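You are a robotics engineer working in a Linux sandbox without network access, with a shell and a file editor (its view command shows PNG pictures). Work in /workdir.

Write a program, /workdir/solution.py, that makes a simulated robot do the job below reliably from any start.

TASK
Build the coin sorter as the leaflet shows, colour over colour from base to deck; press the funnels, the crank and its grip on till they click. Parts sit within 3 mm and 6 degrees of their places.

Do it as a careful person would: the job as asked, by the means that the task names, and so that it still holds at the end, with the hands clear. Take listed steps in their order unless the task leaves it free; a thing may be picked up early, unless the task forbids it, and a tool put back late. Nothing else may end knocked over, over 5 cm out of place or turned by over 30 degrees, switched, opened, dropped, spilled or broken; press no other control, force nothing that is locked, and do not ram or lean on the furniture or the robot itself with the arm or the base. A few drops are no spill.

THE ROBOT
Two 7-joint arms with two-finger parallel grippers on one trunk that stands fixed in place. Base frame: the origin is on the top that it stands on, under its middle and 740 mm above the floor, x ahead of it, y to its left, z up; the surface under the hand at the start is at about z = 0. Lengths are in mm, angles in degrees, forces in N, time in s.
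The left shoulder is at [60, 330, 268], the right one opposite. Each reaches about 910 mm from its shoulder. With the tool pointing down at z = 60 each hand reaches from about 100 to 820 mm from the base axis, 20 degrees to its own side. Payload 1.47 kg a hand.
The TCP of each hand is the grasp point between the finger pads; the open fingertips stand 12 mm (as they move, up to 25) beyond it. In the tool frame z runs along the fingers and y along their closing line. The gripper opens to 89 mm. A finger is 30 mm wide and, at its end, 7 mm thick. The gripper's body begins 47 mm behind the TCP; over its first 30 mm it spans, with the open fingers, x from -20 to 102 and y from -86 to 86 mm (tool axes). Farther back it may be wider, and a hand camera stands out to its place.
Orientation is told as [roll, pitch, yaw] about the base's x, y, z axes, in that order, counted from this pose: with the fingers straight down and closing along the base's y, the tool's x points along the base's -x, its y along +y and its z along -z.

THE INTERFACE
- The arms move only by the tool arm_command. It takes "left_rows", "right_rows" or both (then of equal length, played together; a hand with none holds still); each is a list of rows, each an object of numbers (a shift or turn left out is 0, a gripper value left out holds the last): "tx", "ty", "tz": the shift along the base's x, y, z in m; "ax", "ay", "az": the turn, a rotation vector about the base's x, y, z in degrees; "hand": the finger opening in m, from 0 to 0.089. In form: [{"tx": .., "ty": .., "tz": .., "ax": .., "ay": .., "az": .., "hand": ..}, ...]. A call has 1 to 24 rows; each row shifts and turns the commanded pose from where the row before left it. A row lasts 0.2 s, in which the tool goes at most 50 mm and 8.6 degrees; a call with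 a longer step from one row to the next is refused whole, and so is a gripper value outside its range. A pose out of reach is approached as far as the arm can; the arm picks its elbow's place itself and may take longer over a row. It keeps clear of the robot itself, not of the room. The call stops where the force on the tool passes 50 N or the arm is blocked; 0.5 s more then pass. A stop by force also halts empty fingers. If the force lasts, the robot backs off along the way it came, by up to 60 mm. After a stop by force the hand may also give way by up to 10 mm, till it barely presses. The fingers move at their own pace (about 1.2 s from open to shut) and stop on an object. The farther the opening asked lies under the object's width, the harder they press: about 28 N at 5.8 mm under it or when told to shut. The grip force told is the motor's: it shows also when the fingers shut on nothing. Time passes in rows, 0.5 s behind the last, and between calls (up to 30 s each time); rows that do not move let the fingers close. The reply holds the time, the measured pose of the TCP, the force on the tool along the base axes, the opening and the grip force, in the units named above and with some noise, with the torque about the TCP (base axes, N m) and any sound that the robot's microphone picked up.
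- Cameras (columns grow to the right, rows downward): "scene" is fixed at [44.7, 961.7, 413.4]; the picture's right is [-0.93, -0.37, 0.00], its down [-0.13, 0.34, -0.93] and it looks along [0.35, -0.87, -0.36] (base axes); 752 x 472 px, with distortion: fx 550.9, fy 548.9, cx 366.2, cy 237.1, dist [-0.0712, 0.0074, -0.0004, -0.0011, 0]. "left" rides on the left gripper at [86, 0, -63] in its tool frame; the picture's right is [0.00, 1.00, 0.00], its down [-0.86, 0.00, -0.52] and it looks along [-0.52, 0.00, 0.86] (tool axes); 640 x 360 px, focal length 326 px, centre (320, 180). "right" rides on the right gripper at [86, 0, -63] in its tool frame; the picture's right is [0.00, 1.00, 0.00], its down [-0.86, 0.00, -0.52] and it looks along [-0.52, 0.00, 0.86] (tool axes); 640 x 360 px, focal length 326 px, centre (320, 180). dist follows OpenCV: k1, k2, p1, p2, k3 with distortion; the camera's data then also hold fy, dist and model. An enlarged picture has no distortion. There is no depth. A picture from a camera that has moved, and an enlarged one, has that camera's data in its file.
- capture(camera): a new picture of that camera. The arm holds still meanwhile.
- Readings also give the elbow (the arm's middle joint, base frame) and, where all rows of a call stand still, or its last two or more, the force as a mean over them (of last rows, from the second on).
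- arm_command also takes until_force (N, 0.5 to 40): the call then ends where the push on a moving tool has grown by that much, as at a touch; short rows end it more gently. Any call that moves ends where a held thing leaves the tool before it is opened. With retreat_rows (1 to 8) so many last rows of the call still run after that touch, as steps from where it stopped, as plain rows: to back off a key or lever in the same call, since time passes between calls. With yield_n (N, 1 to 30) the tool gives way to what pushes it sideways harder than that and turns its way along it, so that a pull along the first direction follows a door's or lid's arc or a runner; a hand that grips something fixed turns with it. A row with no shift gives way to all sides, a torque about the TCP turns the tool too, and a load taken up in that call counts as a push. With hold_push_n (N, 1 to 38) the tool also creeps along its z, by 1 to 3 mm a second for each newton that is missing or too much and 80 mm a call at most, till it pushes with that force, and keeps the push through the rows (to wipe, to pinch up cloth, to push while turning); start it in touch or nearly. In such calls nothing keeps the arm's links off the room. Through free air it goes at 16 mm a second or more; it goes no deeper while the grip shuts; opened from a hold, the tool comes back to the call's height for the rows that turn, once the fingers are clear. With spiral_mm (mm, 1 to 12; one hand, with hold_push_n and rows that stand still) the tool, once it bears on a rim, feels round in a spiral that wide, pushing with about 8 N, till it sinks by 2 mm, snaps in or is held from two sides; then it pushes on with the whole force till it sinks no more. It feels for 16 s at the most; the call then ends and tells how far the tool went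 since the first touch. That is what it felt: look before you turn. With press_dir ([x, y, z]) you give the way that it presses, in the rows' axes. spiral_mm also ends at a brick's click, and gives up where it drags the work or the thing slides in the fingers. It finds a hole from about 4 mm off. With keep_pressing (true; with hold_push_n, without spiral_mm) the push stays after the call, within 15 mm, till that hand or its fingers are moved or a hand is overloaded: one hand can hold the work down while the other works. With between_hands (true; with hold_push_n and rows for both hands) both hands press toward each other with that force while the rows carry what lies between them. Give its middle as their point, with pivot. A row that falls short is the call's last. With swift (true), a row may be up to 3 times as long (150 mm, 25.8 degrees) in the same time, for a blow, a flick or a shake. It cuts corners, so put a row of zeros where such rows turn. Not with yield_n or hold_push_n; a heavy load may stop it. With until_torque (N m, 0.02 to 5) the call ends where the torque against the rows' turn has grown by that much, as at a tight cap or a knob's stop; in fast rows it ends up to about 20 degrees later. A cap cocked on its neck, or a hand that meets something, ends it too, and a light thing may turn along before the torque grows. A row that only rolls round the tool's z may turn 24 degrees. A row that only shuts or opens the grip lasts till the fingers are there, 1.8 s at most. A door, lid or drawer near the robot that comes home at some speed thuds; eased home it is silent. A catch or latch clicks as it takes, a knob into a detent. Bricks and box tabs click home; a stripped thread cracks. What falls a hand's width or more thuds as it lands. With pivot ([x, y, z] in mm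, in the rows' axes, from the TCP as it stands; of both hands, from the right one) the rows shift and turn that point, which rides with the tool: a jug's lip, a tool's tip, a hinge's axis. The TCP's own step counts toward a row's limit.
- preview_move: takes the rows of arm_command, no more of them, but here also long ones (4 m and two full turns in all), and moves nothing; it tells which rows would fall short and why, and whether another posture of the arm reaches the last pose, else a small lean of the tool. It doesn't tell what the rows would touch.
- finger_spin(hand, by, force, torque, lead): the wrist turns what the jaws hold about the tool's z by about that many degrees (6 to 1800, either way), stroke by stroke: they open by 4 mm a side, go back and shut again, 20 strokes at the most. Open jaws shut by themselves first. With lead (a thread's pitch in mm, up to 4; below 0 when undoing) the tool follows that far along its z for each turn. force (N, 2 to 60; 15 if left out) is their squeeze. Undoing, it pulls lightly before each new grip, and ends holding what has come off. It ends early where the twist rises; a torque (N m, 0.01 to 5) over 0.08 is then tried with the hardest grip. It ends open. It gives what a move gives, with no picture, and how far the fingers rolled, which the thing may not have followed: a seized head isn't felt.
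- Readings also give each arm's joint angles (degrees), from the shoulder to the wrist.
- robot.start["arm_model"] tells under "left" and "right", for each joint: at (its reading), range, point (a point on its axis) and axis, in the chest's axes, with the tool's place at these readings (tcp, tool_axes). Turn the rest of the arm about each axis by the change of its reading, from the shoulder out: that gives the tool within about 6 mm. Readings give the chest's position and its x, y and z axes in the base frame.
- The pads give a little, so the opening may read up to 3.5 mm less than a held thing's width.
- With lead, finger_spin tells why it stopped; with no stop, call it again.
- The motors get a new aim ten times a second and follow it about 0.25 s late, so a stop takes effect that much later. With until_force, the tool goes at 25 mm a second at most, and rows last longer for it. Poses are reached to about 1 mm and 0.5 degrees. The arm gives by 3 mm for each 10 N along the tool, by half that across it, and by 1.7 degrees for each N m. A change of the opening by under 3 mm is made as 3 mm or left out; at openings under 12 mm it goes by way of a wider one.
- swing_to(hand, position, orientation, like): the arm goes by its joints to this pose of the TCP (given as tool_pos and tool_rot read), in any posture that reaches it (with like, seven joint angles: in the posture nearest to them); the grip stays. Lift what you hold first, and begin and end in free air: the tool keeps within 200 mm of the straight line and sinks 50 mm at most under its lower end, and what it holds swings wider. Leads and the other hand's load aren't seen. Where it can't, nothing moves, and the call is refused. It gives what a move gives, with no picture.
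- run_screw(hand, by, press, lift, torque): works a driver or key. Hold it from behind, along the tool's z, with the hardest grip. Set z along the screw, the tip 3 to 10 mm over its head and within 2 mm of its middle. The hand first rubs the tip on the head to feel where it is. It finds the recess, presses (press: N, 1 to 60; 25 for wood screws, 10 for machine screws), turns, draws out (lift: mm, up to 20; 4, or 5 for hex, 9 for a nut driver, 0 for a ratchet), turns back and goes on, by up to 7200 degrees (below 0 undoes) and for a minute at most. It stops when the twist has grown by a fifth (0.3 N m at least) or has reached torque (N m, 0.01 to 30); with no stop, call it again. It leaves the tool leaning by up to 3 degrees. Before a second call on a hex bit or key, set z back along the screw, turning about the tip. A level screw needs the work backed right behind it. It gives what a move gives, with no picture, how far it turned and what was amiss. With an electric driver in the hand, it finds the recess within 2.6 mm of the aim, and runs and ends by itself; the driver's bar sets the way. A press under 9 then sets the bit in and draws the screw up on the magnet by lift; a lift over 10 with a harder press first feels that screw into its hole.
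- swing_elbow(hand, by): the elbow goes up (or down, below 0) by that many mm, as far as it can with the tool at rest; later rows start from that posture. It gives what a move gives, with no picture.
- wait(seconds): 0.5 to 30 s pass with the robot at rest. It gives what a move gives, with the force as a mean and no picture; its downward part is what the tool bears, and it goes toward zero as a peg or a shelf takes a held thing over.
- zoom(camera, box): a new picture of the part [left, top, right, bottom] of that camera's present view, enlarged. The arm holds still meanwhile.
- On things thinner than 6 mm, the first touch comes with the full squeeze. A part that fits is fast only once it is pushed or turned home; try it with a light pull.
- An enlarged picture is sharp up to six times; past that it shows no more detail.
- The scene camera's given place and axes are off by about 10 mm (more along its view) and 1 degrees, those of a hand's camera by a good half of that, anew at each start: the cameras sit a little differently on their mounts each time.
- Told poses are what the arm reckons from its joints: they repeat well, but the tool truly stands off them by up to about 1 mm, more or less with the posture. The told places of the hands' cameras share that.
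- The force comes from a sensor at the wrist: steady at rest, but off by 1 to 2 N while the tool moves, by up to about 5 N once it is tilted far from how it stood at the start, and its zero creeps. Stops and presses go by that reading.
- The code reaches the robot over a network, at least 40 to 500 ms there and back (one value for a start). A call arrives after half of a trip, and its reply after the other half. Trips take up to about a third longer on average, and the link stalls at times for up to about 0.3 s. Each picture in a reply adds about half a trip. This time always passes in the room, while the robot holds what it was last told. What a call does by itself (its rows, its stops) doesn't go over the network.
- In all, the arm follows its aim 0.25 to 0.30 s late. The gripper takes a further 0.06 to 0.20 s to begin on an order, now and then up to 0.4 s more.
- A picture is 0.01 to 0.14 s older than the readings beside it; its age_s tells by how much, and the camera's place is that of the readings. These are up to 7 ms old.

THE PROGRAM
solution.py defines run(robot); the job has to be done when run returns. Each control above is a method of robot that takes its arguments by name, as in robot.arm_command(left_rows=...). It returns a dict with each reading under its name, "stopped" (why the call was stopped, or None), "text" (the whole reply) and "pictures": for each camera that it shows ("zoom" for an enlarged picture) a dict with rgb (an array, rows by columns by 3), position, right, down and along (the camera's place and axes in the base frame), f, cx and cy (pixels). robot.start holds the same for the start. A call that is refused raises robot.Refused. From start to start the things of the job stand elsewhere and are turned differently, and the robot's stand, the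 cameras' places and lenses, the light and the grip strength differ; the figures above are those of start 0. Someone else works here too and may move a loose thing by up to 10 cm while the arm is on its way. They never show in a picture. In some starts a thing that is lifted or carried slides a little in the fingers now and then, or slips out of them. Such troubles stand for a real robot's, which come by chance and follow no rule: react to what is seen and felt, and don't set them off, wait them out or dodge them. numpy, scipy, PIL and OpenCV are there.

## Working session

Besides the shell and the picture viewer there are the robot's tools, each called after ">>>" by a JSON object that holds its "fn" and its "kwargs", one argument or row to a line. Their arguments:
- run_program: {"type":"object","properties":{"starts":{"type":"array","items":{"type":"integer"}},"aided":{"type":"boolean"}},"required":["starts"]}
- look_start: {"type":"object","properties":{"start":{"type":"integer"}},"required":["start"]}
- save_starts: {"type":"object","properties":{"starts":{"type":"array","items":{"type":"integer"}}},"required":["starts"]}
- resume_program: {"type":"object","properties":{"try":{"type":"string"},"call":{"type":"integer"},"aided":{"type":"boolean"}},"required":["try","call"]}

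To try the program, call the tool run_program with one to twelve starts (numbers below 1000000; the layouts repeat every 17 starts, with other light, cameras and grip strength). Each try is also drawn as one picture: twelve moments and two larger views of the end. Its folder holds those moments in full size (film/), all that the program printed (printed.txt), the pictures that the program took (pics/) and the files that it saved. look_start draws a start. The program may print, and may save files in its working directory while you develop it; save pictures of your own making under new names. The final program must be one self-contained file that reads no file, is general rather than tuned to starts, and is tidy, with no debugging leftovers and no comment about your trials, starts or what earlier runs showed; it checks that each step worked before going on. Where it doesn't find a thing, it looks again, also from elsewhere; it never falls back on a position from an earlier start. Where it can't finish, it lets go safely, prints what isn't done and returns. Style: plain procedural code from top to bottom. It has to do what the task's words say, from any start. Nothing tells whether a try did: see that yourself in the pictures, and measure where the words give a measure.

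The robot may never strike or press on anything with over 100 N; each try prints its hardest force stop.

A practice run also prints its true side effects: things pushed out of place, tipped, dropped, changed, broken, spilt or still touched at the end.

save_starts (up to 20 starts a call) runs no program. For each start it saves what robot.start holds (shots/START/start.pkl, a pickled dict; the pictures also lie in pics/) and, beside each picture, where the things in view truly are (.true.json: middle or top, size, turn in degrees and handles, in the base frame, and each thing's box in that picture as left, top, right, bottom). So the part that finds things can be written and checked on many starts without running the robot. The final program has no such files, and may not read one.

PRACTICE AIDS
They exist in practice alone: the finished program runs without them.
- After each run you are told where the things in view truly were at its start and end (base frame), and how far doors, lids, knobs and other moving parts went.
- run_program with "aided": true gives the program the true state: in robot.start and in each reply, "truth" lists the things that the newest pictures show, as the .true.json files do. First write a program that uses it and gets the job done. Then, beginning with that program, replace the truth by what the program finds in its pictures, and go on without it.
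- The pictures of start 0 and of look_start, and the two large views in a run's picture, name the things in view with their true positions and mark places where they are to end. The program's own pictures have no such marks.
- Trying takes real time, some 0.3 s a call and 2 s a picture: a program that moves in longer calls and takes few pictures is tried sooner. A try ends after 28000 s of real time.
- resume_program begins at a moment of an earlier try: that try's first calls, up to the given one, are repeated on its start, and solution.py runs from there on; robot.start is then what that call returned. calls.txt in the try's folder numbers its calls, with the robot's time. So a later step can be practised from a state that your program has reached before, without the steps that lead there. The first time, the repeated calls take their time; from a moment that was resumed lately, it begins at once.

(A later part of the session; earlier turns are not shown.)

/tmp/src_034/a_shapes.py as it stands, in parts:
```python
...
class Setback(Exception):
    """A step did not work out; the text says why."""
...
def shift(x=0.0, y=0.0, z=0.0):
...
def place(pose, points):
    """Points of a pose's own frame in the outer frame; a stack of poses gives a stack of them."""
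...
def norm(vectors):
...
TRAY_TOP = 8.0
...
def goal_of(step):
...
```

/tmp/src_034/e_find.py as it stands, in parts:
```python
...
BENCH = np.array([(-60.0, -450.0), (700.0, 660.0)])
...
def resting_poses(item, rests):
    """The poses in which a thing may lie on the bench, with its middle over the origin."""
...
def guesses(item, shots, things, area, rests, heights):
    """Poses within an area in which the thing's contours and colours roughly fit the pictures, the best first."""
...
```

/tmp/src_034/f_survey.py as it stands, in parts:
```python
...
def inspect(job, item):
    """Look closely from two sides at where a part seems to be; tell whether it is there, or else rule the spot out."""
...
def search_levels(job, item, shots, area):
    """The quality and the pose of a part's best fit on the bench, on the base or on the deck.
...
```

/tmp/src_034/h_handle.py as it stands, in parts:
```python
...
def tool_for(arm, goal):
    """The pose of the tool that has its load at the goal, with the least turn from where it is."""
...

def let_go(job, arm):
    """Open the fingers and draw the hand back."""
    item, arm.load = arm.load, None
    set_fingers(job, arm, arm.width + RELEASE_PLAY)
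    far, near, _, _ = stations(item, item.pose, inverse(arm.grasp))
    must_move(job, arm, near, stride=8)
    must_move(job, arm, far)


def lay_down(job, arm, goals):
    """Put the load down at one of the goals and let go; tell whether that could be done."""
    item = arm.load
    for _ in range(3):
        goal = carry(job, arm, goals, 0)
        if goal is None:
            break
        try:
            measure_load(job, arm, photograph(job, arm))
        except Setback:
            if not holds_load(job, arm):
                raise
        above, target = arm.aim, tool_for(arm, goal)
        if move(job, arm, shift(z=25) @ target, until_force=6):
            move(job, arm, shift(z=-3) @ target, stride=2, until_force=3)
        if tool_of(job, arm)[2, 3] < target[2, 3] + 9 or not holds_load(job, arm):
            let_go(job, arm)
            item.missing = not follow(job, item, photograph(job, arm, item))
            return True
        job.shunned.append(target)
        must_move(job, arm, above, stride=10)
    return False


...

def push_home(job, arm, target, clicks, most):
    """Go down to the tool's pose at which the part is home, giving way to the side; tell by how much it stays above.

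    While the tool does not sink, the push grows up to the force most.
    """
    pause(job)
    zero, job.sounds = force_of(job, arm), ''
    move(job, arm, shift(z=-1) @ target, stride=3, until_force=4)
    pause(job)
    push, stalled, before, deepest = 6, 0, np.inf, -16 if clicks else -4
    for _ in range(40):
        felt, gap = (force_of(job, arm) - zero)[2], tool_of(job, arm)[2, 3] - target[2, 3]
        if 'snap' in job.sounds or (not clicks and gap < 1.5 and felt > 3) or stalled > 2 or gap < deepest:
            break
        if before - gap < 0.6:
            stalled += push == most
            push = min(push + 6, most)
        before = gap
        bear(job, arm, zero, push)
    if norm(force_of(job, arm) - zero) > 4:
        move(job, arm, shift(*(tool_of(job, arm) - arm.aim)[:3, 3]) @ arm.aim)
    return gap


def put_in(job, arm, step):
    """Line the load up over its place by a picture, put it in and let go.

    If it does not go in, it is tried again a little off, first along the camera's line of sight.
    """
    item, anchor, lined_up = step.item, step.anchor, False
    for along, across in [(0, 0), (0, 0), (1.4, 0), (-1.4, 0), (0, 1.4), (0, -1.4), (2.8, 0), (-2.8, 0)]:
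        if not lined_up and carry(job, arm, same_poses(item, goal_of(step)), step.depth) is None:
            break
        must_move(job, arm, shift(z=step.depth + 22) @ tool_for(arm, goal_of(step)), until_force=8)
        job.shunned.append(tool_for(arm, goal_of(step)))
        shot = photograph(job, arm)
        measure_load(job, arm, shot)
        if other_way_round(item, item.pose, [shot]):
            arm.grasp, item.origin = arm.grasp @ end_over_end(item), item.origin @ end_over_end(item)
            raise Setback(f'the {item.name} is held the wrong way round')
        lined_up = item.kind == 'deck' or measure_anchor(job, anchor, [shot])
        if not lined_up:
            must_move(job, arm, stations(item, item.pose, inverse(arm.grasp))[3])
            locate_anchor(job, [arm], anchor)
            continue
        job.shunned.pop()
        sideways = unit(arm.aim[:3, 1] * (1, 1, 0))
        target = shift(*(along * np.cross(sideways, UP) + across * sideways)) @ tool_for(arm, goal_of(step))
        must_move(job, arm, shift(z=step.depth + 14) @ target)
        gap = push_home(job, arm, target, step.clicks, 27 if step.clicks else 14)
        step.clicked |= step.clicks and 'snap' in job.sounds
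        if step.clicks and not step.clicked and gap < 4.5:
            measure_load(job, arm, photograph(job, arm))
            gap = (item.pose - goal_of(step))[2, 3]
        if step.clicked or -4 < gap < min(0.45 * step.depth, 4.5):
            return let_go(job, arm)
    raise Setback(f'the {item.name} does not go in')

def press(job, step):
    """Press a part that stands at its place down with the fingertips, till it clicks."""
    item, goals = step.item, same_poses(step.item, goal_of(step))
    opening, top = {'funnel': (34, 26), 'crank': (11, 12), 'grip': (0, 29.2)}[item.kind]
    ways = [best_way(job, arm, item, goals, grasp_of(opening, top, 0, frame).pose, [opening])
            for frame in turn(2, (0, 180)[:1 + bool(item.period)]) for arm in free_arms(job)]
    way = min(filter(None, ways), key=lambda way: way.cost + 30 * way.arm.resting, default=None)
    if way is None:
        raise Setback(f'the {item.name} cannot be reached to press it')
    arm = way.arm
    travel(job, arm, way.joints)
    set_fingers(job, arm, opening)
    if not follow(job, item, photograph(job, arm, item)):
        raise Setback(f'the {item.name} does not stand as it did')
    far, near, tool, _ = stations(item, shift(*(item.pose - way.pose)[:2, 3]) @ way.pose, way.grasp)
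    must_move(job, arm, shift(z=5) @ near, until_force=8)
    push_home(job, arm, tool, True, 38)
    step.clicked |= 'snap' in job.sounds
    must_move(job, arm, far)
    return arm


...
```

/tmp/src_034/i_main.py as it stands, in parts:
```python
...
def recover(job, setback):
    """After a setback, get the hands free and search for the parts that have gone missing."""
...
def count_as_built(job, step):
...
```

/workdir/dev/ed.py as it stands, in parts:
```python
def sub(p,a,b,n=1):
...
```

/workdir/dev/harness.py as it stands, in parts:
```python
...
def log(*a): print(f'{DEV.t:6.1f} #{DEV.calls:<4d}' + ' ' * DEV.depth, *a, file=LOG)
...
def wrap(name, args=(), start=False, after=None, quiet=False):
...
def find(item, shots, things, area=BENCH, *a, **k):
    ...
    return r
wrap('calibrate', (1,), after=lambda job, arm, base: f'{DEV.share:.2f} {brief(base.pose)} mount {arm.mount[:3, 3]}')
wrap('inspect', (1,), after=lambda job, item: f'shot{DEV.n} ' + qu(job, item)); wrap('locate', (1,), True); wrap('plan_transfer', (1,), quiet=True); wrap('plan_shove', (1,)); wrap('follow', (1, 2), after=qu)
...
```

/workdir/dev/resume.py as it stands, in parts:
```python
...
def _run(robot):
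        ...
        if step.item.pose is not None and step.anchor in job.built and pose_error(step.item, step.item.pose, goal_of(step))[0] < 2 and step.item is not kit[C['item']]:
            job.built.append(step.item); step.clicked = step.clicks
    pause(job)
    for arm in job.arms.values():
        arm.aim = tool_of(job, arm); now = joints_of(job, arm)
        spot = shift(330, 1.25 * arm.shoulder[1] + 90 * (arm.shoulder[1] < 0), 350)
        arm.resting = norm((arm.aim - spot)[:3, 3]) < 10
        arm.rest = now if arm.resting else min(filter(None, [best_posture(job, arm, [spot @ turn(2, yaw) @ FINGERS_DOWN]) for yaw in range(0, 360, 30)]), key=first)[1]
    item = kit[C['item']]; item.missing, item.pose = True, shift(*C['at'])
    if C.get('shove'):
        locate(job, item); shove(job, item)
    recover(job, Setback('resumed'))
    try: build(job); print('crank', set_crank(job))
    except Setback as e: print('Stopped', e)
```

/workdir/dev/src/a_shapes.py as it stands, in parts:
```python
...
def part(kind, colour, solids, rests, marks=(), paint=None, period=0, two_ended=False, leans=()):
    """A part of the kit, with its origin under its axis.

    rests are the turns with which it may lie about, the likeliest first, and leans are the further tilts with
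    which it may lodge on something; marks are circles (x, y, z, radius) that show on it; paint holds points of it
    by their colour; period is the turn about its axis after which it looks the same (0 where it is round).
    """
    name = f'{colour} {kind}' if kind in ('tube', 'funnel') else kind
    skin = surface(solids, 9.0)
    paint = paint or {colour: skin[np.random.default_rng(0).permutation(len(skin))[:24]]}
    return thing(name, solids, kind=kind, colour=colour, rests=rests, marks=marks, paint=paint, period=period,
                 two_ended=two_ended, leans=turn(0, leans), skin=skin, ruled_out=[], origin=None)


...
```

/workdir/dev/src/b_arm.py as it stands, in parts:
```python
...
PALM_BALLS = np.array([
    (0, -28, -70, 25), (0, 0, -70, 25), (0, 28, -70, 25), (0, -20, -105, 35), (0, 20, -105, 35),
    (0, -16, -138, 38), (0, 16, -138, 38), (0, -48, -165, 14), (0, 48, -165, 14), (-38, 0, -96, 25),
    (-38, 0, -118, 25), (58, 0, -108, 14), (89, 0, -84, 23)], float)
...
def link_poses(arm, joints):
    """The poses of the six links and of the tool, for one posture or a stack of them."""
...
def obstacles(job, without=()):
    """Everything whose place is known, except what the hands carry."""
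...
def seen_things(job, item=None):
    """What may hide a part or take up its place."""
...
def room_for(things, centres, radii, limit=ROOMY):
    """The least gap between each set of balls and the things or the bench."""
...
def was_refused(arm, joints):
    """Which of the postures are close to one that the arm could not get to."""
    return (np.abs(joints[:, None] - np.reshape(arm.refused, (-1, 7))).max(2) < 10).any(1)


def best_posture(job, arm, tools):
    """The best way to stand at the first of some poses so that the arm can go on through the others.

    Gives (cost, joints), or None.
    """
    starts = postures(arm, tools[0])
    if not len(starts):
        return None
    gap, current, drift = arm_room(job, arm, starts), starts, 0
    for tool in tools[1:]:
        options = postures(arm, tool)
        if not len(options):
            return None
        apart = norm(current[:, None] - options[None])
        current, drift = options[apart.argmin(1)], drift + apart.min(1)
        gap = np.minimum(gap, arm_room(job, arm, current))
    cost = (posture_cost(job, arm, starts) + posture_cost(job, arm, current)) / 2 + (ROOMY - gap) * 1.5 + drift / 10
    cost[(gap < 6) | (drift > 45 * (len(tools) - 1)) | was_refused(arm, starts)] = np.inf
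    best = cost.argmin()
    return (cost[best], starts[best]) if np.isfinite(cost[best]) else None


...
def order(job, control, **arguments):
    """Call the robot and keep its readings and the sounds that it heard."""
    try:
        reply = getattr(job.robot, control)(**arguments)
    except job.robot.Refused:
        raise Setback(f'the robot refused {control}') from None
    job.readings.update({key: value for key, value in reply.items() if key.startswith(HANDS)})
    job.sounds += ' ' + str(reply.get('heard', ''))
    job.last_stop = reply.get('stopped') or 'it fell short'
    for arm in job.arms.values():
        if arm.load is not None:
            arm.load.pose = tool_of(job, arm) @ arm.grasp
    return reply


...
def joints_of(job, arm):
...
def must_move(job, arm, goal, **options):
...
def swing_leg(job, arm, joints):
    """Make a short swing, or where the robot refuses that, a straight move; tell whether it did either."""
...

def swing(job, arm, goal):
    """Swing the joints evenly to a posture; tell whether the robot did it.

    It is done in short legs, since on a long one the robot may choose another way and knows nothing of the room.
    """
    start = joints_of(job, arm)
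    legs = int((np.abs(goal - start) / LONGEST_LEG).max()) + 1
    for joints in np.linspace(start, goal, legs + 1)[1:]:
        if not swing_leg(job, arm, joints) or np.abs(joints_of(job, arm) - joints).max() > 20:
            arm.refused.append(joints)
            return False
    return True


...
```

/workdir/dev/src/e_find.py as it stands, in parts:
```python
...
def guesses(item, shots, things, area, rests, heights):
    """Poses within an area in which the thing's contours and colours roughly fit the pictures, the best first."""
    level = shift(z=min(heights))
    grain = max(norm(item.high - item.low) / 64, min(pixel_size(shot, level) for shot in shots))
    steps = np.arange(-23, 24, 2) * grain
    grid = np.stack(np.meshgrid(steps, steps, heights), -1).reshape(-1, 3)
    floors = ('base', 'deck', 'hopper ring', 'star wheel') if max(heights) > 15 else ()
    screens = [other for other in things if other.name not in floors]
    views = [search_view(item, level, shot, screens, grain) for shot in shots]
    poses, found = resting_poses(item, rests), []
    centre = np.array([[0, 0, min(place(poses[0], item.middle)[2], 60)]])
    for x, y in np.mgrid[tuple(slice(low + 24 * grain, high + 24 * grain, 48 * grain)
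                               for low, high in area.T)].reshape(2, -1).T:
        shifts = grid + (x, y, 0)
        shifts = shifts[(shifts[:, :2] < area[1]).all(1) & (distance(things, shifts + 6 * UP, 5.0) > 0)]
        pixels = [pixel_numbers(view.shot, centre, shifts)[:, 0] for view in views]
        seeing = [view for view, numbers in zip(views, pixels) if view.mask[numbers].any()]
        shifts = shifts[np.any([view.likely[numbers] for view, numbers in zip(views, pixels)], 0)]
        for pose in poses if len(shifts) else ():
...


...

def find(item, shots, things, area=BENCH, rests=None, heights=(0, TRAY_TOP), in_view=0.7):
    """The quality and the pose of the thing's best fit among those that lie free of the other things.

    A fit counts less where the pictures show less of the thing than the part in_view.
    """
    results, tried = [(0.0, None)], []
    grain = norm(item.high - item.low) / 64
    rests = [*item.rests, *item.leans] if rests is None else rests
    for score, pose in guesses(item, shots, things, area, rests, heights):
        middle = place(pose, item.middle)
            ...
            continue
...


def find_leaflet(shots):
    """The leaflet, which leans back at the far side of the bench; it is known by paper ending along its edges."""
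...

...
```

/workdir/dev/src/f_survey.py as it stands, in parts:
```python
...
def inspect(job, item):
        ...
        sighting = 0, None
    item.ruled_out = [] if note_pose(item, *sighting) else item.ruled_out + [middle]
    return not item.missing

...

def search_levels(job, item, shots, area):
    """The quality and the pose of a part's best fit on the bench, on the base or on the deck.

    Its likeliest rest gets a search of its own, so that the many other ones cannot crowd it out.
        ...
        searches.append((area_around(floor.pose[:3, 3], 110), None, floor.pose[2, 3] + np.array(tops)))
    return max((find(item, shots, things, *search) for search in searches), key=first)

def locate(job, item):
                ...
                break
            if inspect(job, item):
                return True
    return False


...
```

```bash
cd /workdir; grep -h "end; cpu" runs/034_*/log.txt; echo; n=$(grep -n "do_step grip" runs/034_start447/log.txt | head -1 | cut -d: -f1); sed -n "$((n-6)),$((n+26))p" runs/034_start447/log.txt | cut -c1-220; echo; n=$(grep -n "> do_step crank" runs/034_start451/log.txt | head -1 | cut -d: -f1); sed -n "$((n-8)),$((n+75))p" runs/034_start451/log.txt | cut -c1-200
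```

```text
1828.2 #1050 end; cpu 387 wall 2851
2450.2 #1251 end; cpu 3819 wall 7027
1685.5 #933  end; cpu 307 wall 2523
1515.6 #710  end; cpu 901 wall 3679
1811.3 #1073 end; cpu 489 wall 3299
1711.7 #1054 end; cpu 520 wall 3288
2146.4 #1219 end; cpu 706 wall 3939
1722.6 #1051 end; cpu 598 wall 3403
1498.0 #927  end; cpu 375 wall 2595
1763.0 #1181 end; cpu 410 wall 2968
7308.6 #3290 end; cpu 8403 wall 13744
2426.3 #1542 end; cpu 540 wall 3814

1431.0 #885      bear 12: at [380.6  37.4 185.2] aim [380.6  37.5 183.1] F [-1.2  1.6  4.8] w 22.1
1433.0 #887      bear 18: at [381.3  36.8 185.3] aim [380.4  37.7 180.7] F [-1.8  2.   8.7] w 22.1
1435.0 #889      bear 24: at [381.   37.1 185.1] aim [380.1  38.  177.7] F [-2.1  2.6 14. ] w 22.1
1437.0 #891      bear 27: at [381.8  36.5 185.1] aim [379.8  38.4 174.7] F [-3.   3.6 19.8] w 22.1
1437.8 #892       | arm_command heard: snap 
1439.8 #894   push_home <[380.8  36.7 185.7] z[   0    0 -100] a-73.4> = -1.29 <[381.   37.3 184.6] z[   0    0 -100] a-73.2>snap 
1443.7 #897  > do_step grip
1443.7 #897   plan_transfer grip = plan left c39 tool <[420.3 580.6  34.4] z[   0    0 -100] a0.1> q[-79.  -2.  44. 130.   2.  51. -36.]  
1450.5 #900  do_step grip !! the left arm has no clear way
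1450.5 #900  > withdraw left
1451.6 #901  > do_step grip
1451.6 #901   plan_transfer grip = plan left c40 tool <[420.3 580.6  34.4] z[   0    0 -100] a15.1> q[-79.  -2.  44. 130.   2.  51. -21.]  
1456.6 #903  do_step grip !! the left arm has no clear way
1456.6 #903  > withdraw left
1457.7 #904  > do_step grip
1457.7 #904   plan_transfer grip = plan left c40 tool <[420.3 580.6  34.4] z[   0    0 -100] a30.1> q[-79.  -2.  44. 130.   2.  51.  -6.]  
1460.8 #905  do_step grip !! the left arm has no clear way
1460.8 #905  > withdraw left
1461.9 #906  > do_step grip
1461.9 #906   plan_transfer grip = plan left c40 tool <[420.3 580.6  34.4] z[   0    0 -100] a45.1> q[-79.  -2.  44. 130.   2.  51.   9.]  
1465.0 #907  do_step grip !! the left arm has no clear way
1465.0 #907  > withdraw left
1466.1 #908  > do_step grip
1466.1 #908   plan_transfer grip = plan left c40 tool <[420.3 580.6  34.4] z[   0    0 -100] a60.1> q[-79.  -2.  44. 130.   2.  51.  24.]  
1470.3 #910  do_step grip !! the left arm has no clear way
1470.3 #910  > withdraw left
1471.4 #911  > do_step grip
1471.4 #911   plan_transfer grip = plan left c40 tool <[420.3 580.6  34.4] z[   0    0 -100] a75.1> q[-79.  -2.  44. 130.   2.  51.  39.]  
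1476.5 #914  do_step grip !! the left arm has no clear way
1476.5 #914  > withdraw left
1477.6 #915  > do_step grip
1477.6 #915   plan_transfer grip = plan left c41 tool <[420.3 580.6  34.4] z[   0    0 -100] a90.1> q[-79.  -2.  44. 130.   2.  51.  54.]  
1483.0 #918  do_step grip !! the left arm has no clear way

1512.7 #903   follow star wheel shot127 = True q0.67 <[235.9 537.3   7.7] z[  0   0 100] a23.9> 
1528.8 #914   carry left = <[281.9 141.2 114.1] z[  0   0 100] a-99.5> [ 27. -36.  12. 150.   8.  65. 114.] 
1530.7 #917   measure_load shot128 d [-0.2  0.2 -0.1] [0.1 0.2 0.3] share 0.60 fits 22 w 25.9
1530.7 #917   measure_anchor deck = True 0.53 <[281.7 140.1 107.7] z[  0   0 100] a-9.5> 
1538.6 #921      bear 6: at [281.6 140.1 159.3] aim [281.6 139.9 159.9] F [0.7 0.3 0.2] w 25.9
1541.4 #924   push_home <[281.6 139.9 160.9] z[   0    0 -100] a80.7> = -1.58 <[282.  140.  159.3] z[  -1    0 -100] a80.7> 
1546.7 #929   measure_anchor deck = True 0.62 <[281.3 139.5 107.7] z[  0   0 100] a-9.5> 
1546.7 #929   sits_right star wheel (shot129) = True q0.67 off [ 0.2  1.4 -0.5] (1.55,0.02) 
1546.7 #929  > do_step crank
1546.7 #929   plan_transfer crank = plan left c43 tool <[410.1 300.   35.8] z[   0    0 -100] a-154.6> q[  14.  -18.   -9.  147.   -3.   51. -147.]  
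1558.5 #937   follow crank shot130 = True q0.80 <[412.8 301.3   7.2] z[  0   0 100] a-154.4> 
1564.5 #940   follow crank shot131 = True q0.75 <[413.  301.    7.3] z[  0   0 100] a-154.7> 
1581.8 #951   carry left = <[281.4 139.5 158.2] z[  0   0 100] a-9.5> [ 43. -35.  -2. 149.  -1.  66.  32.] 
1583.7 #954   measure_load shot132 d [-0.1 -0.   0. ] [ 0.2 -0.2  0.2] share 0.65 fits 22 w 22.1
1583.7 #954   measure_anchor star wheel = True 0.65 <[283.  140.2 114.2] z[  0   0 100] a-9.1> 
1585.4 #955   INJECTED SOFT PUSH crank
1590.0 #958      bear 6: at [286.2 139.5 185.2] aim [286.2 139.6 184.7] F [-0.7  0.5  2.3] w 22.1
1592.0 #960      bear 6: at [286.3 139.4 185.1] aim [286.1 139.6 183.4] F [-1.2  0.9  4.9] w 22.1
1593.9 #962      bear 6: at [286.3 139.4 185.1] aim [285.9 139.8 183.1] F [-1.1  0.9  4.8] w 22.1
1595.9 #964      bear 6: at [286.3 139.4 185.1] aim [285.7 139.9 182.7] F [-1.   0.6  4.8] w 22.1
1598.7 #967   push_home <[286.2 139.6 185.7] z[   0    0 -100] a-8.8> = -0.70 <[286.3 139.8 185.3] z[   1   -1 -100] a-8.7> 
1599.8 #969   measure_load shot133 d [ 0.   0.1 -0.3] [-0.1 -0.4 -0.1] share 0.71 fits 12 w 22.1
1605.1 #974   measure_anchor star wheel = True 0.62 <[283.4 140.4 114.4] z[  0   0 100] a-9.4> 
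1605.1 #974   sits_right crank (shot134) = True q0.68 off [-0.6 -0.2 -1.7] (1.81,0.67) 
1605.1 #974   > press crank
1614.2 #980    follow crank shot135 = True q0.67 <[283.3 140.  157.5] z[  0   0 100] a-8.5> 
1620.1 #983        | arm_command stopped in row 8 (left hand): touch 
1621.2 #984       bear 6: at [284.  139.7 195.8] aim [283.3 140.  195.8] F [-0.1 -0.3  0.4] w 11.5
1623.2 #986       bear 12: at [283.8 139.2 195.7] aim [283.3 140.  193.9] F [0.2 1.  3.7] w 11.5
1625.1 #988       bear 18: at [284.2 139.2 195.7] aim [283.3 140.1 191.1] F [-2.   0.8  9.9] w 11.5
1627.1 #990       bear 24: at [284.2 138.8 195.7] aim [283.  140.3 188.3] F [-2.   2.3 13.4] w 11.5
1629.1 #992       bear 30: at [284.4 138.8 195.6] aim [282.7 140.6 185.4] F [-2.8  2.9 18.4] w 11.5
1629.9 #993        | arm_command heard: snap 
1631.9 #995    push_home <[283.3 140.  195.3] z[   0    0 -100] a170.6> = -0.45 <[284.2 139.1 194.7] z[   0    0 -100] a170.7>snap 
1633.1 #996   press crank = left  
1633.1 #996  > do_step grip
1633.1 #996   plan_transfer grip = plan left c153 tool <[513.4 178.2  30.5] z[ 24  -8 -97] a-18.9> q[ 21.  -9.  -3. 143.  -1.  30.   0.]  [4s]
1646.6 #1003  follow grip shot136 = True q0.73 <[536.1 170.9  12.3] z[-94  33   0] a160.8> 
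1653.0 #1006  follow grip shot137 = True q0.67 <[536.3 170.2  11.9] z[-94  33   0] a-20.5> 
1668.2 #1017  carry left = <[326.8 133.2 170.3] z[  0   0 100] a-99.4> [ 11. -14. -21. 153.  63.  87.  39.] 
1670.1 #1020  measure_load shot138 d [0.2 0.2 0.3] [ 0.   0.2 -0.1] share 0.52 fits 22 w 20.8
1670.1 #1020  measure_anchor crank = True 0.76 <[282.2 139.4 157.5] z[  0   0 100] a-12.3> 
1674.8 #1023      | arm_command stopped in row 8 (left hand): touch 
1675.9 #1024     bear 6: at [328.9 150.  203. ] aim [328.4 150.4 203. ] F [-0.2 -0.1 -0.2] w 20.8
1677.8 #1026     bear 12: at [329.1 150.  202.8] aim [328.3 150.1 201.9] F [-0.6 -0.3  3. ] w 20.8
1679.8 #1028     bear 18: at [329.1 149.9 202.8] aim [328.1 149.6 200.2] F [0.  0.  5.6] w 20.8
1681.8 #1030     bear 18: at [329. 149. 202.] aim [328.1 149.1 198. ] F [-1.2  0.3 10.8] w 20.8
1683.8 #1032     bear 24: at [329.2 148.8 201.6] aim [327.8 148.9 196.7] F [-1.7 -0.3 12.8] w 20.8
1685.7 #1034     bear 27: at [329.2 148.3 201.3] aim [327.4 148.2 194.6] F [-1.4  0.4 17.3] w 20.8
1687.7 #1036     bear 27: at [329.2 148.2 200.1] aim [327.1 147.9 192.9] F [-1.1  0.2 18.4] w 20.3
1689.7 #1038     bear 27: at [329.5 148.1 197.8] aim [326.9 147.6 191.3] F [-1.2  1.4 17.9] w 20.8
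1691.6 #1040     bear 27: at [329.4 149.  196.7] aim [326.6 147.6 189.7] F [ 0.1  1.6 18.6] w 20.8
1693.6 #1042     bear 27: at [329.6 149.  196.4] aim [326.6 147.8 188.2] F [-0.9  1.8 21.7] w 20.8
1695.5 #1044     bear 27: at [329.7 149.5 195.2] aim [326.5 148.1 187.3] F [-0.8  2.8 20.4] w 20.3
1697.4 #1046     bear 27: at [329.8 150.1 194.4] aim [326.4 148.8 186.3] F [-1.4  3.  22.5] w 20.0
1699.4 #1048     bear 27: at [329.7 150.7 193.5] aim [326.2 149.5 185.6] F [-0.2  1.4 22.1] w 19.5
1701.3 #1050     bear 27: at [329.8 150.6 193.5] aim [326.1 149.7 184.7] F [-0.2  1.3 21.8] w 19.5
1703.3 #1052     bear 27: at [329.7 151.6 192.1] aim [326.1 149.9 183.8] F [ 0.4  2.5 20.9] w 19.2
1705.3 #1054     bear 27: at [329.8 151.6 191.9] aim [326.2 150.5 182.8] F [ 0.   2.6 23.6] w 19.2
1708.1 #1057  push_home <[328.4 150.4 194. ] z[-16 -95 -26] a81.1> = -2.47 <[330.1 152.  192.1] z[-16 -95 -26] a81.6> 
1709.2 #1059  measure_load shot139 d [-11.4  -0.1  -3.1] [ 0. -0. -0.] share 0.27 fits 22 w 19.2
1712.3 #1062  measure_load shot140 d [ 7.2 -0.4  4. ] [-0.3 26.4 -0.4] share 0.41 fits 22 w 19.2
1712.3 #1062  measure_anchor crank = True 0.71 <[282.3 138.8 157.5] z[  0   0 100] a-9.8> 
1718.7 #1065      | arm_command stopped in row 9 (left hand): touch 
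1719.8 #1066     bear 6: at [330.6 153.8 182.7] aim [329.8 153.9 182.7] F [ 0.1 -0.4  1.9] w 19.2
1721.7 #1068     bear 12: at [330.7 153.8 182.5] aim [329.8 153.9 182. ] F [ 0.  -0.4  4. ] w 19.2
1723.7 #1070     bear 18: at [330.8 153.8 182.4] aim [329.9 154.  180.6] F [-0.3 -0.1  7.2] w 19.2
1725.7 #1072     bear 24: at [330.8 153.7 182.3] aim [329.9 154.3 178.7] F [-0.6  0.8 13.4] w 19.2
1727.6 #1074     bear 27: at [330.8 153.8 182.2] aim [329.8 154.9 176.8] F [ 0.4 -0.7 16.2] w 19.2
1729.6 #1076     bear 27: at [330.8 153.8 182.1] aim [329.9 155.1 174.9] F [ 0.  -0.3 21.9] w 19.2
1731.5 #1078     bear 27: at [330.9 153.8 182. ] aim [330.  155.1 174. ] F [-0.2  0.  24.9] w 19.2
1733.5 #1080     bear 27: at [330.9 153.8 181.9] aim [329.9 155.2 173.6] F [-0.7  0.7 28.2] w 19.2
1736.4 #1083  push_home <[329.8 153.9 179.3] z[-16 -97  20] a-97.7> = 2.59 <[330.8 153.6 182.5] z[-16 -97  20] a-97.5> 
1737.5 #1085  measure_load shot141 d [0. 0. 0.] [0. 0. 0.] share 0.00 fits 22 w 19.2
1737.5 #1085 do_step grip !! the grip cannot be made out in the fingers
1737.5 #1085 > withdraw left
1740.1 #1087 > put_back left
1740.1 #1087  spare_places grip = ([ 460. -360.    0.],[ 360. -360.    0.],[ 300. -320.    0.],[ 140. -120.    0.],[160. 560.   0.],[ 200. -160.    0.])  
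1740.1 #1087  carry left = None [  6.  10. -22. 149.  72. 113.  19.] 
1740.1 #1087  carry left = None [  6.  10. -22. 149.  72. 113.  19.] 
1749.5 #1093  carry left = <[ 214.6 -160.    10.5] z[-100    0    0] a108.4> [ 81.  15. -12. 108.  15.  63.  61.] 
1750.6 #1095  measure_load shot142 d [ 0.   0.1 -0. ] [0.2 0.2 1.1] share 0.41 fits 22 w 19.2
1759.6 #1097     | arm_command stopped in row 10 (left hand): touch 
1765.6 #1099  carry left = <[ 210.3 -149.7   10.5] z[-71 -71   0] a153.4> [ 82.   8. -12. 119.  16.  49. 105.] 
```

```bash
cd /workdir; cat > dev/t55.py <<'E'
import re,glob,numpy as np,collections
rows=collections.defaultdict(list)
for f in sorted(glob.glob('/workdir/runs/02[78]_*/log.txt')+glob.glob('/workdir/runs/03[34]_*/log.txt')):
    kind=None; B=[]; soft=False; pressing=False
    for l in open(f):
        m=re.search(r'> do_step (.*)',l)
        if m: kind=m.group(1).split()[-1]; B=[]; pressing=False
        if 'SOFT' in l: soft=True
        if '> press' in l: pressing=True
        m=re.search(r'bear (\d+): at \[(.*?)\] aim.*F \[(.*?)\] w',l)
        if m: B.append((int(m.group(1)),float(m.group(2).split()[2]),float(m.group(3).split()[2])))
        m=re.search(r'push_home <\[(.*?)\] z\[(.*?)\] a(.*?)> = (\S+) <.*>(.*)',l)
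        if m:
            z=float(m.group(1).split()[2]); ax=np.array(m.group(2).split(),float); a=float(m.group(3))
            low=(np.cos(np.radians(a))*ax[0]+np.sin(np.radians(a))*ax[1])<-20
            g0=B[0][1]-z if B else float(m.group(4)); fmax=max([b[2] for b in B if b[1]-z>4.5] or [0])
            if not soft: rows[kind+'P'*pressing].append((f.split('/')[-2][1:].replace('_start',':'),round(g0,1),round(fmax),float(m.group(4)),'snap' in m.group(5),int(round(np.degrees(np.arccos(-ax[2]/100)))*(-1 if low else 1))))
            B=[]; soft=False
for k,v in rows.items():
    print(k,len(v),'high first touch:',sum(r[1]>4.5 for r in v))
    if k in('grip','crank','funnel') or k[-1]=='P': print('   ',[r for r in v if r[1]>4.5 or not r[4]])
print([(r[1],r[5]) for r in rows['grip']])
E
python dev/t55.py; grep -h -B1 "no clear way" runs/02[78]_*/log.txt runs/03[34]_*/log.txt | grep -o "q\[.*\]" | cut -d']' -f1 | uniq | head -30; grep -h -A6 "INJECTED TURN" runs/034_*/log.txt | grep -E "TURN|failed|!!" | cut -c1-150; grep -h "set_crank  =" runs/034_*/log.txt | cut -c14-60 | sort | uniq -c
```

```text
tube 186 high first touch: 63
funnel 172 high first touch: 66
    [('27:340', 7.9, 0, -0.34, True, 0), ('27:340', 6.6, 0, -1.29, True, 14), ('27:340', 7.0, 0, -0.3, True, 30), ('27:346', 7.3, 8, 0.29, True, 0), ('27:346', 7.2, 9, 0.51, True, -16), ('27:346', 7.1, 14, -0.15, True, 0), ('27:347', 6.3, 4, -0.2, True, 14), ('27:347', 6.6, 11, -2.91, True, -31), ('27:349', 6.5, 0, -0.48, True, 31), ('27:350', 7.0, 0, 0.44, True, 14), ('27:353', 7.6, 0, 0.91, True, 0), ('27:353', 6.2, 0, -0.49, True, 59), ('27:353', 6.7, 0, -0.68, True, 0), ('27:353', 6.6, 0, -0.06, True, 31), ('27:354', 7.3, 3, 0.25, True, 0), ('27:354', 8.3, 21, -2.59, True, 30), ('27:354', 6.3, 0, 0.04, True, 0),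 ('27:355', 7.1, 3, -3.01, True, 0), ('27:355', 7.0, 14, -1.86, True, 0), ('27:355', 7.2, 0, 0.06, True, -31), ('28:359', 7.1, 0, 0.19, True, 0), ('28:361', 7.8, 9, 0.77, True, 14), ('28:361', 7.3, 4, 0.46, True, 14), ('28:361', 7.2, 0, 0.56, True, 0), ('28:361', 6.8, 9, -0.42, True, -31), ('28:362', 7.3, 2, 0.19, True, 0), ('28:362', 7.1, 0, -2.02, True, 14), ('28:365', 6.5, 0, -0.15, True, 0), ('28:367', 7.1, 0, 0.49, True, 14), ('28:368', 7.9, 14, 0.48, True, 0), ('28:368', 7.0, 2, -0.32, True, -31), ('28:368', 6.6, 0, -0.38, True, 0), ('28:369', 6.9, 0, 0.54, True, 0), ('28:369', 7.3, 0, -0.2, True, 0), ('28:373', 6.4, 0, -0.87, True, 0), ('28:373', 7.5, 0, 0.25, True, 14), ('28:373', 7.3, 0, -0.27, True, 0), ('33:408', 8.1, 0, -1.22, True, 14), ('33:408', 7.4, 0, -0.66, True, 30), ('33:409', 6.7, 0, 0.17, True, 16), ('33:412', 7.4, 4, -0.01, True, 0), ('33:412', 7.5, 1, -0.22, True, 14), ('33:412', 8.0, 14, -1.66, True, 0), ('33:413', 7.2, 0, 0.28, True, 0), ('33:413', 6.6, 0, -0.41, True, -14), ('33:414', 6.6, 0, 0.33, True, -14), ('33:414', 7.5, 7, 0.36, True, 0), ('33:414', 7.0, 0, -1.52, True, 0), ('33:415', 6.7, 3, -0.6, True, -31), ('33:416', 7.0, 0, -0.13, True, -16), ('33:417', 6.8, 0, 0.26, True, 0), ('33:418', 6.4, 0, -0.63, True, 0), ('33:418', 7.9, 5, 0.56, True, -31), ('33:422', 7.6, 0, -1.76, True, 0), ('34:436', 7.5, 0, 0.6, True, 0), ('34:437', 7.0, 0, 0.01, True, 0), ('34:438', 6.8, 0, 0.37, True, 0), ('34:438', 6.7, 4, -0.52, True, 0), ('34:440', 7.3, 19, -2.32, True, 0), ('34:441', 7.0, 0, -0.11, True, 0), ('34:441', 7.3, 0, -0.33, True, 14), ('34:442', 7.5, 0, 0.37, True, 0), ('34:448', 6.6, 0, -0.15, True, 0), ('34:449', 7.2, 11, -0.17, True, 14), ('34:451', 7.2, 4, -0.0, True, 16), ('34:451', 7.0, 3, -0.08, True, 0)]
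pillar 181 high first touch: 18
deck 44 high first touch: 1
ring 44 high first touch: 0
wheel 44 high first touch: 0
crank 95 high first touch: 67
    [('27:346', 7.9, 3, -1.58, True, 0), ('27:350', 9.7, 26, 9.65, False, 0), ('27:350', 9.7, 28, 9.77, False, 0), ('27:350', 9.6, 27, 9.73, False, 0), ('27:350', 9.8, 27, 9.54, False, 0), ('27:350', 9.6, 27, 9.49, False, 0), ('27:350', 9.6, 27, 9.2, False, 0), ('27:350', 9.3, 27, 9.42, False, 0), ('27:350', 9.2, 26, 9.31, False, 0), ('27:350', 10.1, 27, 10.02, False, 0), ('27:350', 10.1, 27, 9.85, False, 0), ('27:350', 10.0, 26, 9.82, False, 0), ('27:350', 10.0, 26, 10.0, False, 0), ('27:350', 10.0, 26, 9.76, False, 0), ('27:350', 9.9, 27, 9.79, False, 0), ('27:350', 9.7, 27, 9.98, False, 0), ('27:350', 9.8, 27, 9.68, False, 0), ('27:350', 9.8, 27, 10.13, False, 0), ('27:350', 9.9, 26, 9.88, False, 0), ('27:350', 9.8, 27, 9.77, False, 0), ('27:350', 9.4, 26, 9.64, False, 0), ('27:350', 9.5, 26, 9.54, False, 0), ('27:350', 9.3, 26, 9.21, False, 0), ('27:350', 9.2, 27, 9.21, False, 0), ('27:350', 8.9, 26, 9.03, False, 0), ('27:350', 9.6, 26, 9.44, False, 0), ('27:350', 9.6, 26, 9.72, False, 0), ('27:350', 9.5, 27, 9.55, False, 0), ('27:350', 9.8, 26, 9.46, False, 0), ('27:350', 9.5, 26, 9.74, False, 0), ('27:350', 9.6, 26, 9.5, False, 0), ('27:350', 9.2, 26, 9.16, False, 0), ('27:350', 9.3, 27, 9.32, False, 0), ('27:350', 9.3, 25, 9.14, False, 0), ('27:350', 9.2, 26, 8.98, False, 0), ('27:350', 9.1, 26, 9.02, False, 0), ('27:350', 9.2, 27, 9.13, False, 0), ('27:350', 8.9, 26, 9.09, False, 0), ('27:350', 9.0, 26, 8.94, False, 0), ('27:350', 9.0, 27, 8.88, False, 0), ('27:350', 8.9, 26, 9.01, False, 0), ('27:350', 9.5, 27, 9.57, False, 0), ('27:350', 9.4, 26, 9.32, False, 0), ('27:350', 9.6, 27, 9.45, False, 0), ('27:350', 9.6, 27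, 9.51, False, 0), ('27:350', 9.2, 26, 9.12, False, 0), ('27:350', 9.1, 27, 9.24, False, 0), ('27:350', 9.1, 26, 8.92, False, 0), ('27:350', 9.1, 28, 9.07, False, 0), ('27:350', 10.4, 27, 10.2, False, 0), ('27:350', 10.4, 27, 10.19, False, 0), ('27:350', 10.2, 26, 10.23, False, 0), ('27:350', 9.5, 26, 9.62, False, 0), ('27:350', 9.5, 26, 9.62, False, 0), ('27:350', 9.2, 26, 9.42, False, 0), ('27:350', 9.2, 27, 9.1, False, 0), ('27:350', 9.5, 26, 9.55, False, 0), ('27:353', 7.8, 0, -1.83, True, 0), ('27:355', 7.6, 0, -1.49, True, 0), ('28:358', 8.5, 0, -0.51, True, 0), ('28:367', 7.9, 0, -1.16, True, 0), ('33:409', 9.5, 3, -1.15, True, 0), ('33:413', 8.4, 0, -0.18, True, 0), ('33:418', 7.9, 1, -1.03, True, 0), ('34:437', 7.9, 1, -1.8, True, 0), ('34:444', 8.5, 1, -0.56, True, 0), ('34:447', 7.4, 0, -1.29, True, 0)]
grip 41 high first touch: 17
    [('27:341', 8.0, 0, -0.17, True, -61), ('27:346', 8.9, 3, 0.36, True, 60), ('27:349', 7.9, 3, -0.57, True, -75), ('28:359', 8.5, 4, 0.45, True, 0), ('28:361', 10.1, 24, -1.65, False, 74), ('28:361', 5.4, 13, 3.96, False, -93), ('28:361', 7.9, 13, -0.48, True, 74), ('28:367', 10.6, 13, 2.06, True, 75), ('28:372', 10.3, 1, 2.72, True, 59), ('33:414', 9.4, 3, 0.69, True, 0), ('33:417', 10.3, 0, 1.94, True, 74), ('33:418', 12.4, 4, 3.26, True, 74), ('33:422', 8.5, 1, 0.31, True, 0), ('34:436', 8.6, 8, 0.63, True, 0), ('34:441', 8.1, 0, -0.09, True, -45), ('34:444', 8.6, 1, 0.23, True, 0), ('34:451', 9.0, 18, -2.47, False, -75), ('34:451', 3.4, 0, 2.59, False, 102)]
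funnelP 12 high first touch: 0
    []
crankP 3 high first touch: 0
    []
gripP 2 high first touch: 0
    []
[(2.6, 60), (8.0, -61), (3.1, 60), (8.9, 60), (1.8, 0), (7.9, -75), (1.7, 89), (1.4, 0), (2.2, 59), (1.4, 89), (8.5, 0), (10.1, 74), (5.4, -93), (7.9, 74), (1.7, 0), (1.6, 0), (10.6, 75), (1.4, 0), (2.4, 60), (1.1, 89), (10.3, 59), (3.1, 89), (0.4, 89), (1.4, 0), (2.4, 60), (3.0, 59), (1.6, 0), (9.4, 0), (1.0, 0), (3.0, 60), (10.3, 74), (12.4, 74), (8.5, 0), (8.6, 0), (1.6, 0), (2.0, 89), (8.1, -45), (2.3, 60), (8.6, 0), (9.0, -75), (3.4, 102)]
q[ -5.  30. 146. 151. -22.  86.  -3.
q[-29.  -1.  69. 124.   1.  57.   9.
q[ -4.  31. 145. 152. -23.  86.  -3.
q[  8.  36. 135. 151. -27.  90.   3.
q[105.  -1. -65. 124.  -1.  57.  72.
q[-79.  -2.  44. 130.   2.  51. -36.
q[-79.  -2.  44. 130.   2.  51. -21.
q[-79.  -2.  44. 130.   2.  51.  -6.
q[-79.  -2.  44. 130.   2.  51.   9.
q[-79.  -2.  44. 130.   2.  51.  24.
q[-79.  -2.  44. 130.   2.  51.  39.
q[-79.  -2.  44. 130.   2.  51.  54.
q[-79.  -2.  44. 130.   2.  51.  69.
q[ -25.   -1.   65.  124.    1.   57. -135.
1719.2 #984  INJECTED TURN True -26.015527060803425
2360.2 #1195 INJECTED TURN True -23.67835354862975
1572.9 #870  INJECTED TURN True -39.380059675753685
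1722.5 #1017 INJECTED TURN True -20.39963268061388
1614.6 #991  INJECTED TURN True 37.827388473762326
2047.1 #1157 INJECTED TURN True -21.620140463437288
1641.4 #997  INJECTED TURN True 8.587435542343513
1667.5 #1115 INJECTED TURN True 35.991299940548785
      2 set_crank  = True  
      5 set_crank  = True  [2s]
      1 set_crank  = True  [3s]
      2 set_crank  = True  [6s]
      3 set_crank  = True  [7s]
      1 set_crank  = True  [8s]
      2 set_crank  = True  [9s]
```

```bash
cd /workdir/dev; python - <<'E'
from ed import *
# A
sub('b','''    """Which of the postures are close to one that the arm could not get to."""
    return (np.abs(joints[:, None] - np.reshape(arm.refused, (-1, 7))).max(2) < 10).any(1)''','''    """Which of the postures are close, in the joints given, to one that the arm could not get to."""
    return (np.abs(joints[:, None] - np.reshape(arm.refused, (-1, 7))[:, :joints.shape[1]]).max(2) < 10).any(1)''')
sub('b','| was_refused(arm, starts)] = np.inf','| was_refused(arm, starts[:, :6])] = np.inf')
sub('b','''def swing(job, arm, goal):''','''def stands_as(job, arm, joints):
    """Whether the arm has the shape of a posture; with the upper arm upright, unlike angles give the same shape."""
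    return all(norm((now - wanted)[:3, 3]) < 50 for now, wanted in link_poses(arm, [joints_of(job, arm), joints]))


def swing(job, arm, goal):''')
sub('b','if not swing_leg(job, arm, joints) or np.abs(joints_of(job, arm) - joints).max() > 20:','if not (swing_leg(job, arm, joints) and stands_as(job, arm, joints)):')
sub('b',"job.last_stop = reply.get('stopped') or 'it fell short'","job.last_stop = str(reply.get('stopped') or 'it fell short').split(';')[0].split(': ')[-1]")
# B
sub('h','''def let_go(job, arm):''','''def tool_at_place(job, arm, step):
    """The pose of the tool that has its load at the step's place, if there is room there for the hand."""
    tool = tool_for(arm, goal_of(step))
    if room_for(obstacles(job), place(tool, PALM_BALLS[:, :3]), PALM_BALLS[:, 3]) < 0:
        raise Setback(f'the {step.item.name} has shifted too far in the fingers')
    return tool


def let_go(job, arm):''')
sub('h','''        must_move(job, arm, shift(z=step.depth + 22) @ tool_for(arm, goal_of(step)), until_force=8)
''','''        must_move(job, arm, shift(z=step.depth + 22) @ tool_at_place(job, arm, step), until_force=8)
''')
sub('h','''across * sideways)) @ tool_for(arm, goal_of(step))''','''across * sideways)) @ tool_at_place(job, arm, step)''')
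sub('h','''        gap = push_home(job, arm, target, step.clicks, 27 if step.clicks else 14)''','''        gap = push_home(job, arm, target, step.clicks, 27 if item.kind == 'funnel' else 14, 27 if step.clicks else 14)''')
sub('h','''def push_home(job, arm, target, clicks, most):''','''def push_home(job, arm, target, clicks, to_enter, to_seat):''')
sub('h','''    While the tool does not sink, the push grows up to the force most.''','''    While the tool does not sink, the push grows: up to the force to_enter, and on the last few mm up to to_seat.''')
sub('h','''        if before - gap < 0.6:
            stalled += push == most
''','''        if before - gap < 0.6:
            most = to_enter if gap > 6 else to_seat
            stalled += push == most
''')
sub('h','push_home(job, arm, tool, True, 38)','push_home(job, arm, tool, True, 38, 38)')
# C
sub('e','''def find(item, shots, things, area=BENCH, rests=None, heights=(0, TRAY_TOP), in_view=0.7):
    """The quality and the pose of the thing's best fit among those that lie free of the other things.
''','''def best_fit(item, shots, things, guessed, in_view=0.7):
    """The quality and the pose of the best fit from some guesses, among those that lie free of the other things.
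''')
sub('e','''    rests = [*item.rests, *item.leans] if rests is None else rests
    for score, pose in guesses(item, shots, things, area, rests, heights):''','''    for score, pose in guessed:''')
sub('e','''def find_leaflet(shots):''','''def find(item, shots, things, area=BENCH, rests=None, heights=(0, TRAY_TOP), in_view=0.7):
    """The quality and the pose of a thing's best fit within an area."""
    return best_fit(item, shots, things, guesses(item, shots, things, area, rests, heights), in_view)


def find_leaflet(shots):''')
sub('e','''    poses, found = resting_poses(item, rests), []''','''    poses, found = resting_poses(item, [*item.rests, *item.leans] if rests is None else rests), []''')
sub('f','''def search_levels(job, item, shots, area):
    """The quality and the pose of a part's best fit on the bench, on the base or on the deck.
''','''def search_levels(job, item, shots, area):
    """Lists of guesses at where a part lies: on the bench, on the base or on the deck.
''')
sub('f','''    return max((find(item, shots, things, *search) for search in searches), key=first)''','''    return [guesses(item, shots, things, *search) for search in searches]''')
sub('f','''        for _ in range(3):
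            quality, pose = search_levels(job, item, shots, area)
''','''        things, levels = seen_things(job, item), search_levels(job, item, shots, area)
        for _ in range(3):
            quality, pose = max((best_fit(item, shots, things, guessed) for guessed in levels), key=first)
''')
sub('f','''    item.ruled_out = []
    for lean in (''','''    if item.vain_searches == 3:
        return False
    item.ruled_out = []
    for lean in (''')
sub('f','''            if inspect(job, item):
                return True
    return False''','''            if inspect(job, item):
                return True
    item.vain_searches += 1
    return False''')
sub('a','skin=skin, ruled_out=[], origin=None)','skin=skin, ruled_out=[], vain_searches=0, origin=None)')
E
python - <<'E'
s=open('/workdir/dev/harness.py').read()
s=s.replace("wrap('calibrate'","""_stands = stands_as
def stands_as(job, arm, joints):
    r = _stands(job, arm, joints)
    if not r or np.abs(joints_of(job, arm) - joints).max() > 10: log('POSTURE', r, 'is', joints_of(job, arm).round(), 'wanted', joints.round())
    return r
wrap('calibrate'""",1)
open('/workdir/dev/harness.py','w').write(s)
s=open('/workdir/dev/resume.py').read()
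s=s.replace("""    item = kit[C['item']]; item.missing, item.pose = True, shift(*C['at'])
""","""    item = kit[C['item']]
    if 'built' in C:
        job.built = kit[:1]
        for step in job.steps[:C['built']]: count_as_built(job, step); step.clicked = step.clicks
    else: item.missing, item.pose = True, shift(*C['at'])
""").replace("    recover(job, Setback('resumed'))","    job.last_stop = None\n    if 'built' not in C: recover(job, Setback('resumed'))")
open('/workdir/dev/resume.py','w').write(s)
E
cd ..; grep -h "measure_load shot" runs/02[78]_*/log.txt runs/03[34]_*/log.txt | python -c "
import sys,re,numpy as np
for l in sys.stdin:
    a=re.findall(r'\[(.*?)\]',l); d=np.array(a[0].split(),float); r=np.array(a[1].split(),float)
    if np.abs(r).max()>5: print(l.strip()[:140])"; grep -n "measure_load shot" runs/034_start447/log.txt | tail -1 | cut -c1-80; grep -E "^(896|897) " runs/034_start447/calls.txt; grep -E "^(995|996) " runs/034_start451/calls.txt; grep -n "POSTURE\|REFUSED" runs/034_start447/log.txt | head -3; sed -n '/def push_home/,/return gap/p' dev/src/h_handle.py
```

```text
1321.8 #862   measure_load shot112 d [-2.6 -0.1  2.2] [  0.2 -18.6  -0.4] share 0.49 fits 22 w 20.8
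1345.5 #885   measure_load shot113 d [-1.6  0.1  1.4] [ -0.3 -23.6   0.2] share 0.81 fits 22 w 20.8
650.5 #369   measure_load shot55 d [-0.2 -0.4  0.7] [-0.4 -5.1  0.3] share 0.90 fits 13 w 30.4
1317.6 #792   measure_load shot109 d [-0.7 -0.  10.9] [ 0.3 15.8 -0. ] share 0.74 fits 22 w 22.0
1712.3 #1062  measure_load shot140 d [ 7.2 -0.4  4. ] [-0.3 26.4 -0.4] share 0.41 fits 22 w 19.2
353:1415.5 #871   measure_load shot116 d [-0.2  0.4 -0. ] [ 0.2 -0.   0.5] share
896 1442.5 s arm_command
897 1443.7 s arm_command
995 1631.9 s arm_command
996 1633.1 s arm_command
def push_home(job, arm, target, clicks, to_enter, to_seat):
    """Go down to the tool's pose at which the part is home, giving way to the side; tell by how much it stays above.

    While the tool does not sink, the push grows: up to the force to_enter, and on the last few mm up to to_seat.
    """
    pause(job)
    zero, job.sounds = force_of(job, arm), ''
    move(job, arm, shift(z=-1) @ target, stride=3, until_force=4)
    pause(job)
    push, stalled, before, deepest = 6, 0, np.inf, -16 if clicks else -4
    for _ in range(40):
        felt, gap = (force_of(job, arm) - zero)[2], tool_of(job, arm)[2, 3] - target[2, 3]
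        if 'snap' in job.sounds or (not clicks and gap < 1.5 and felt > 3) or stalled > 2 or gap < deepest:
            break
        if before - gap < 0.6:
            most = to_enter if gap > 6 else to_seat
            stalled += push == most
            push = min(push + 6, most)
        before = gap
        bear(job, arm, zero, push)
    if norm(force_of(job, arm) - zero) > 4:
        move(job, arm, shift(*(tool_of(job, arm) - arm.aim)[:3, 3]) @ arm.aim)
    return gap
```

>>> {"fn": "save_starts", "kwargs": {
  "starts": [447,451]
}}

```text
shots/447: start.pkl, pics/000_scene.true.json, pics/000_right.true.json, pics/000_left.true.json
shots/451: start.pkl, pics/000_scene.true.json, pics/000_right.true.json, pics/000_left.true.json
```

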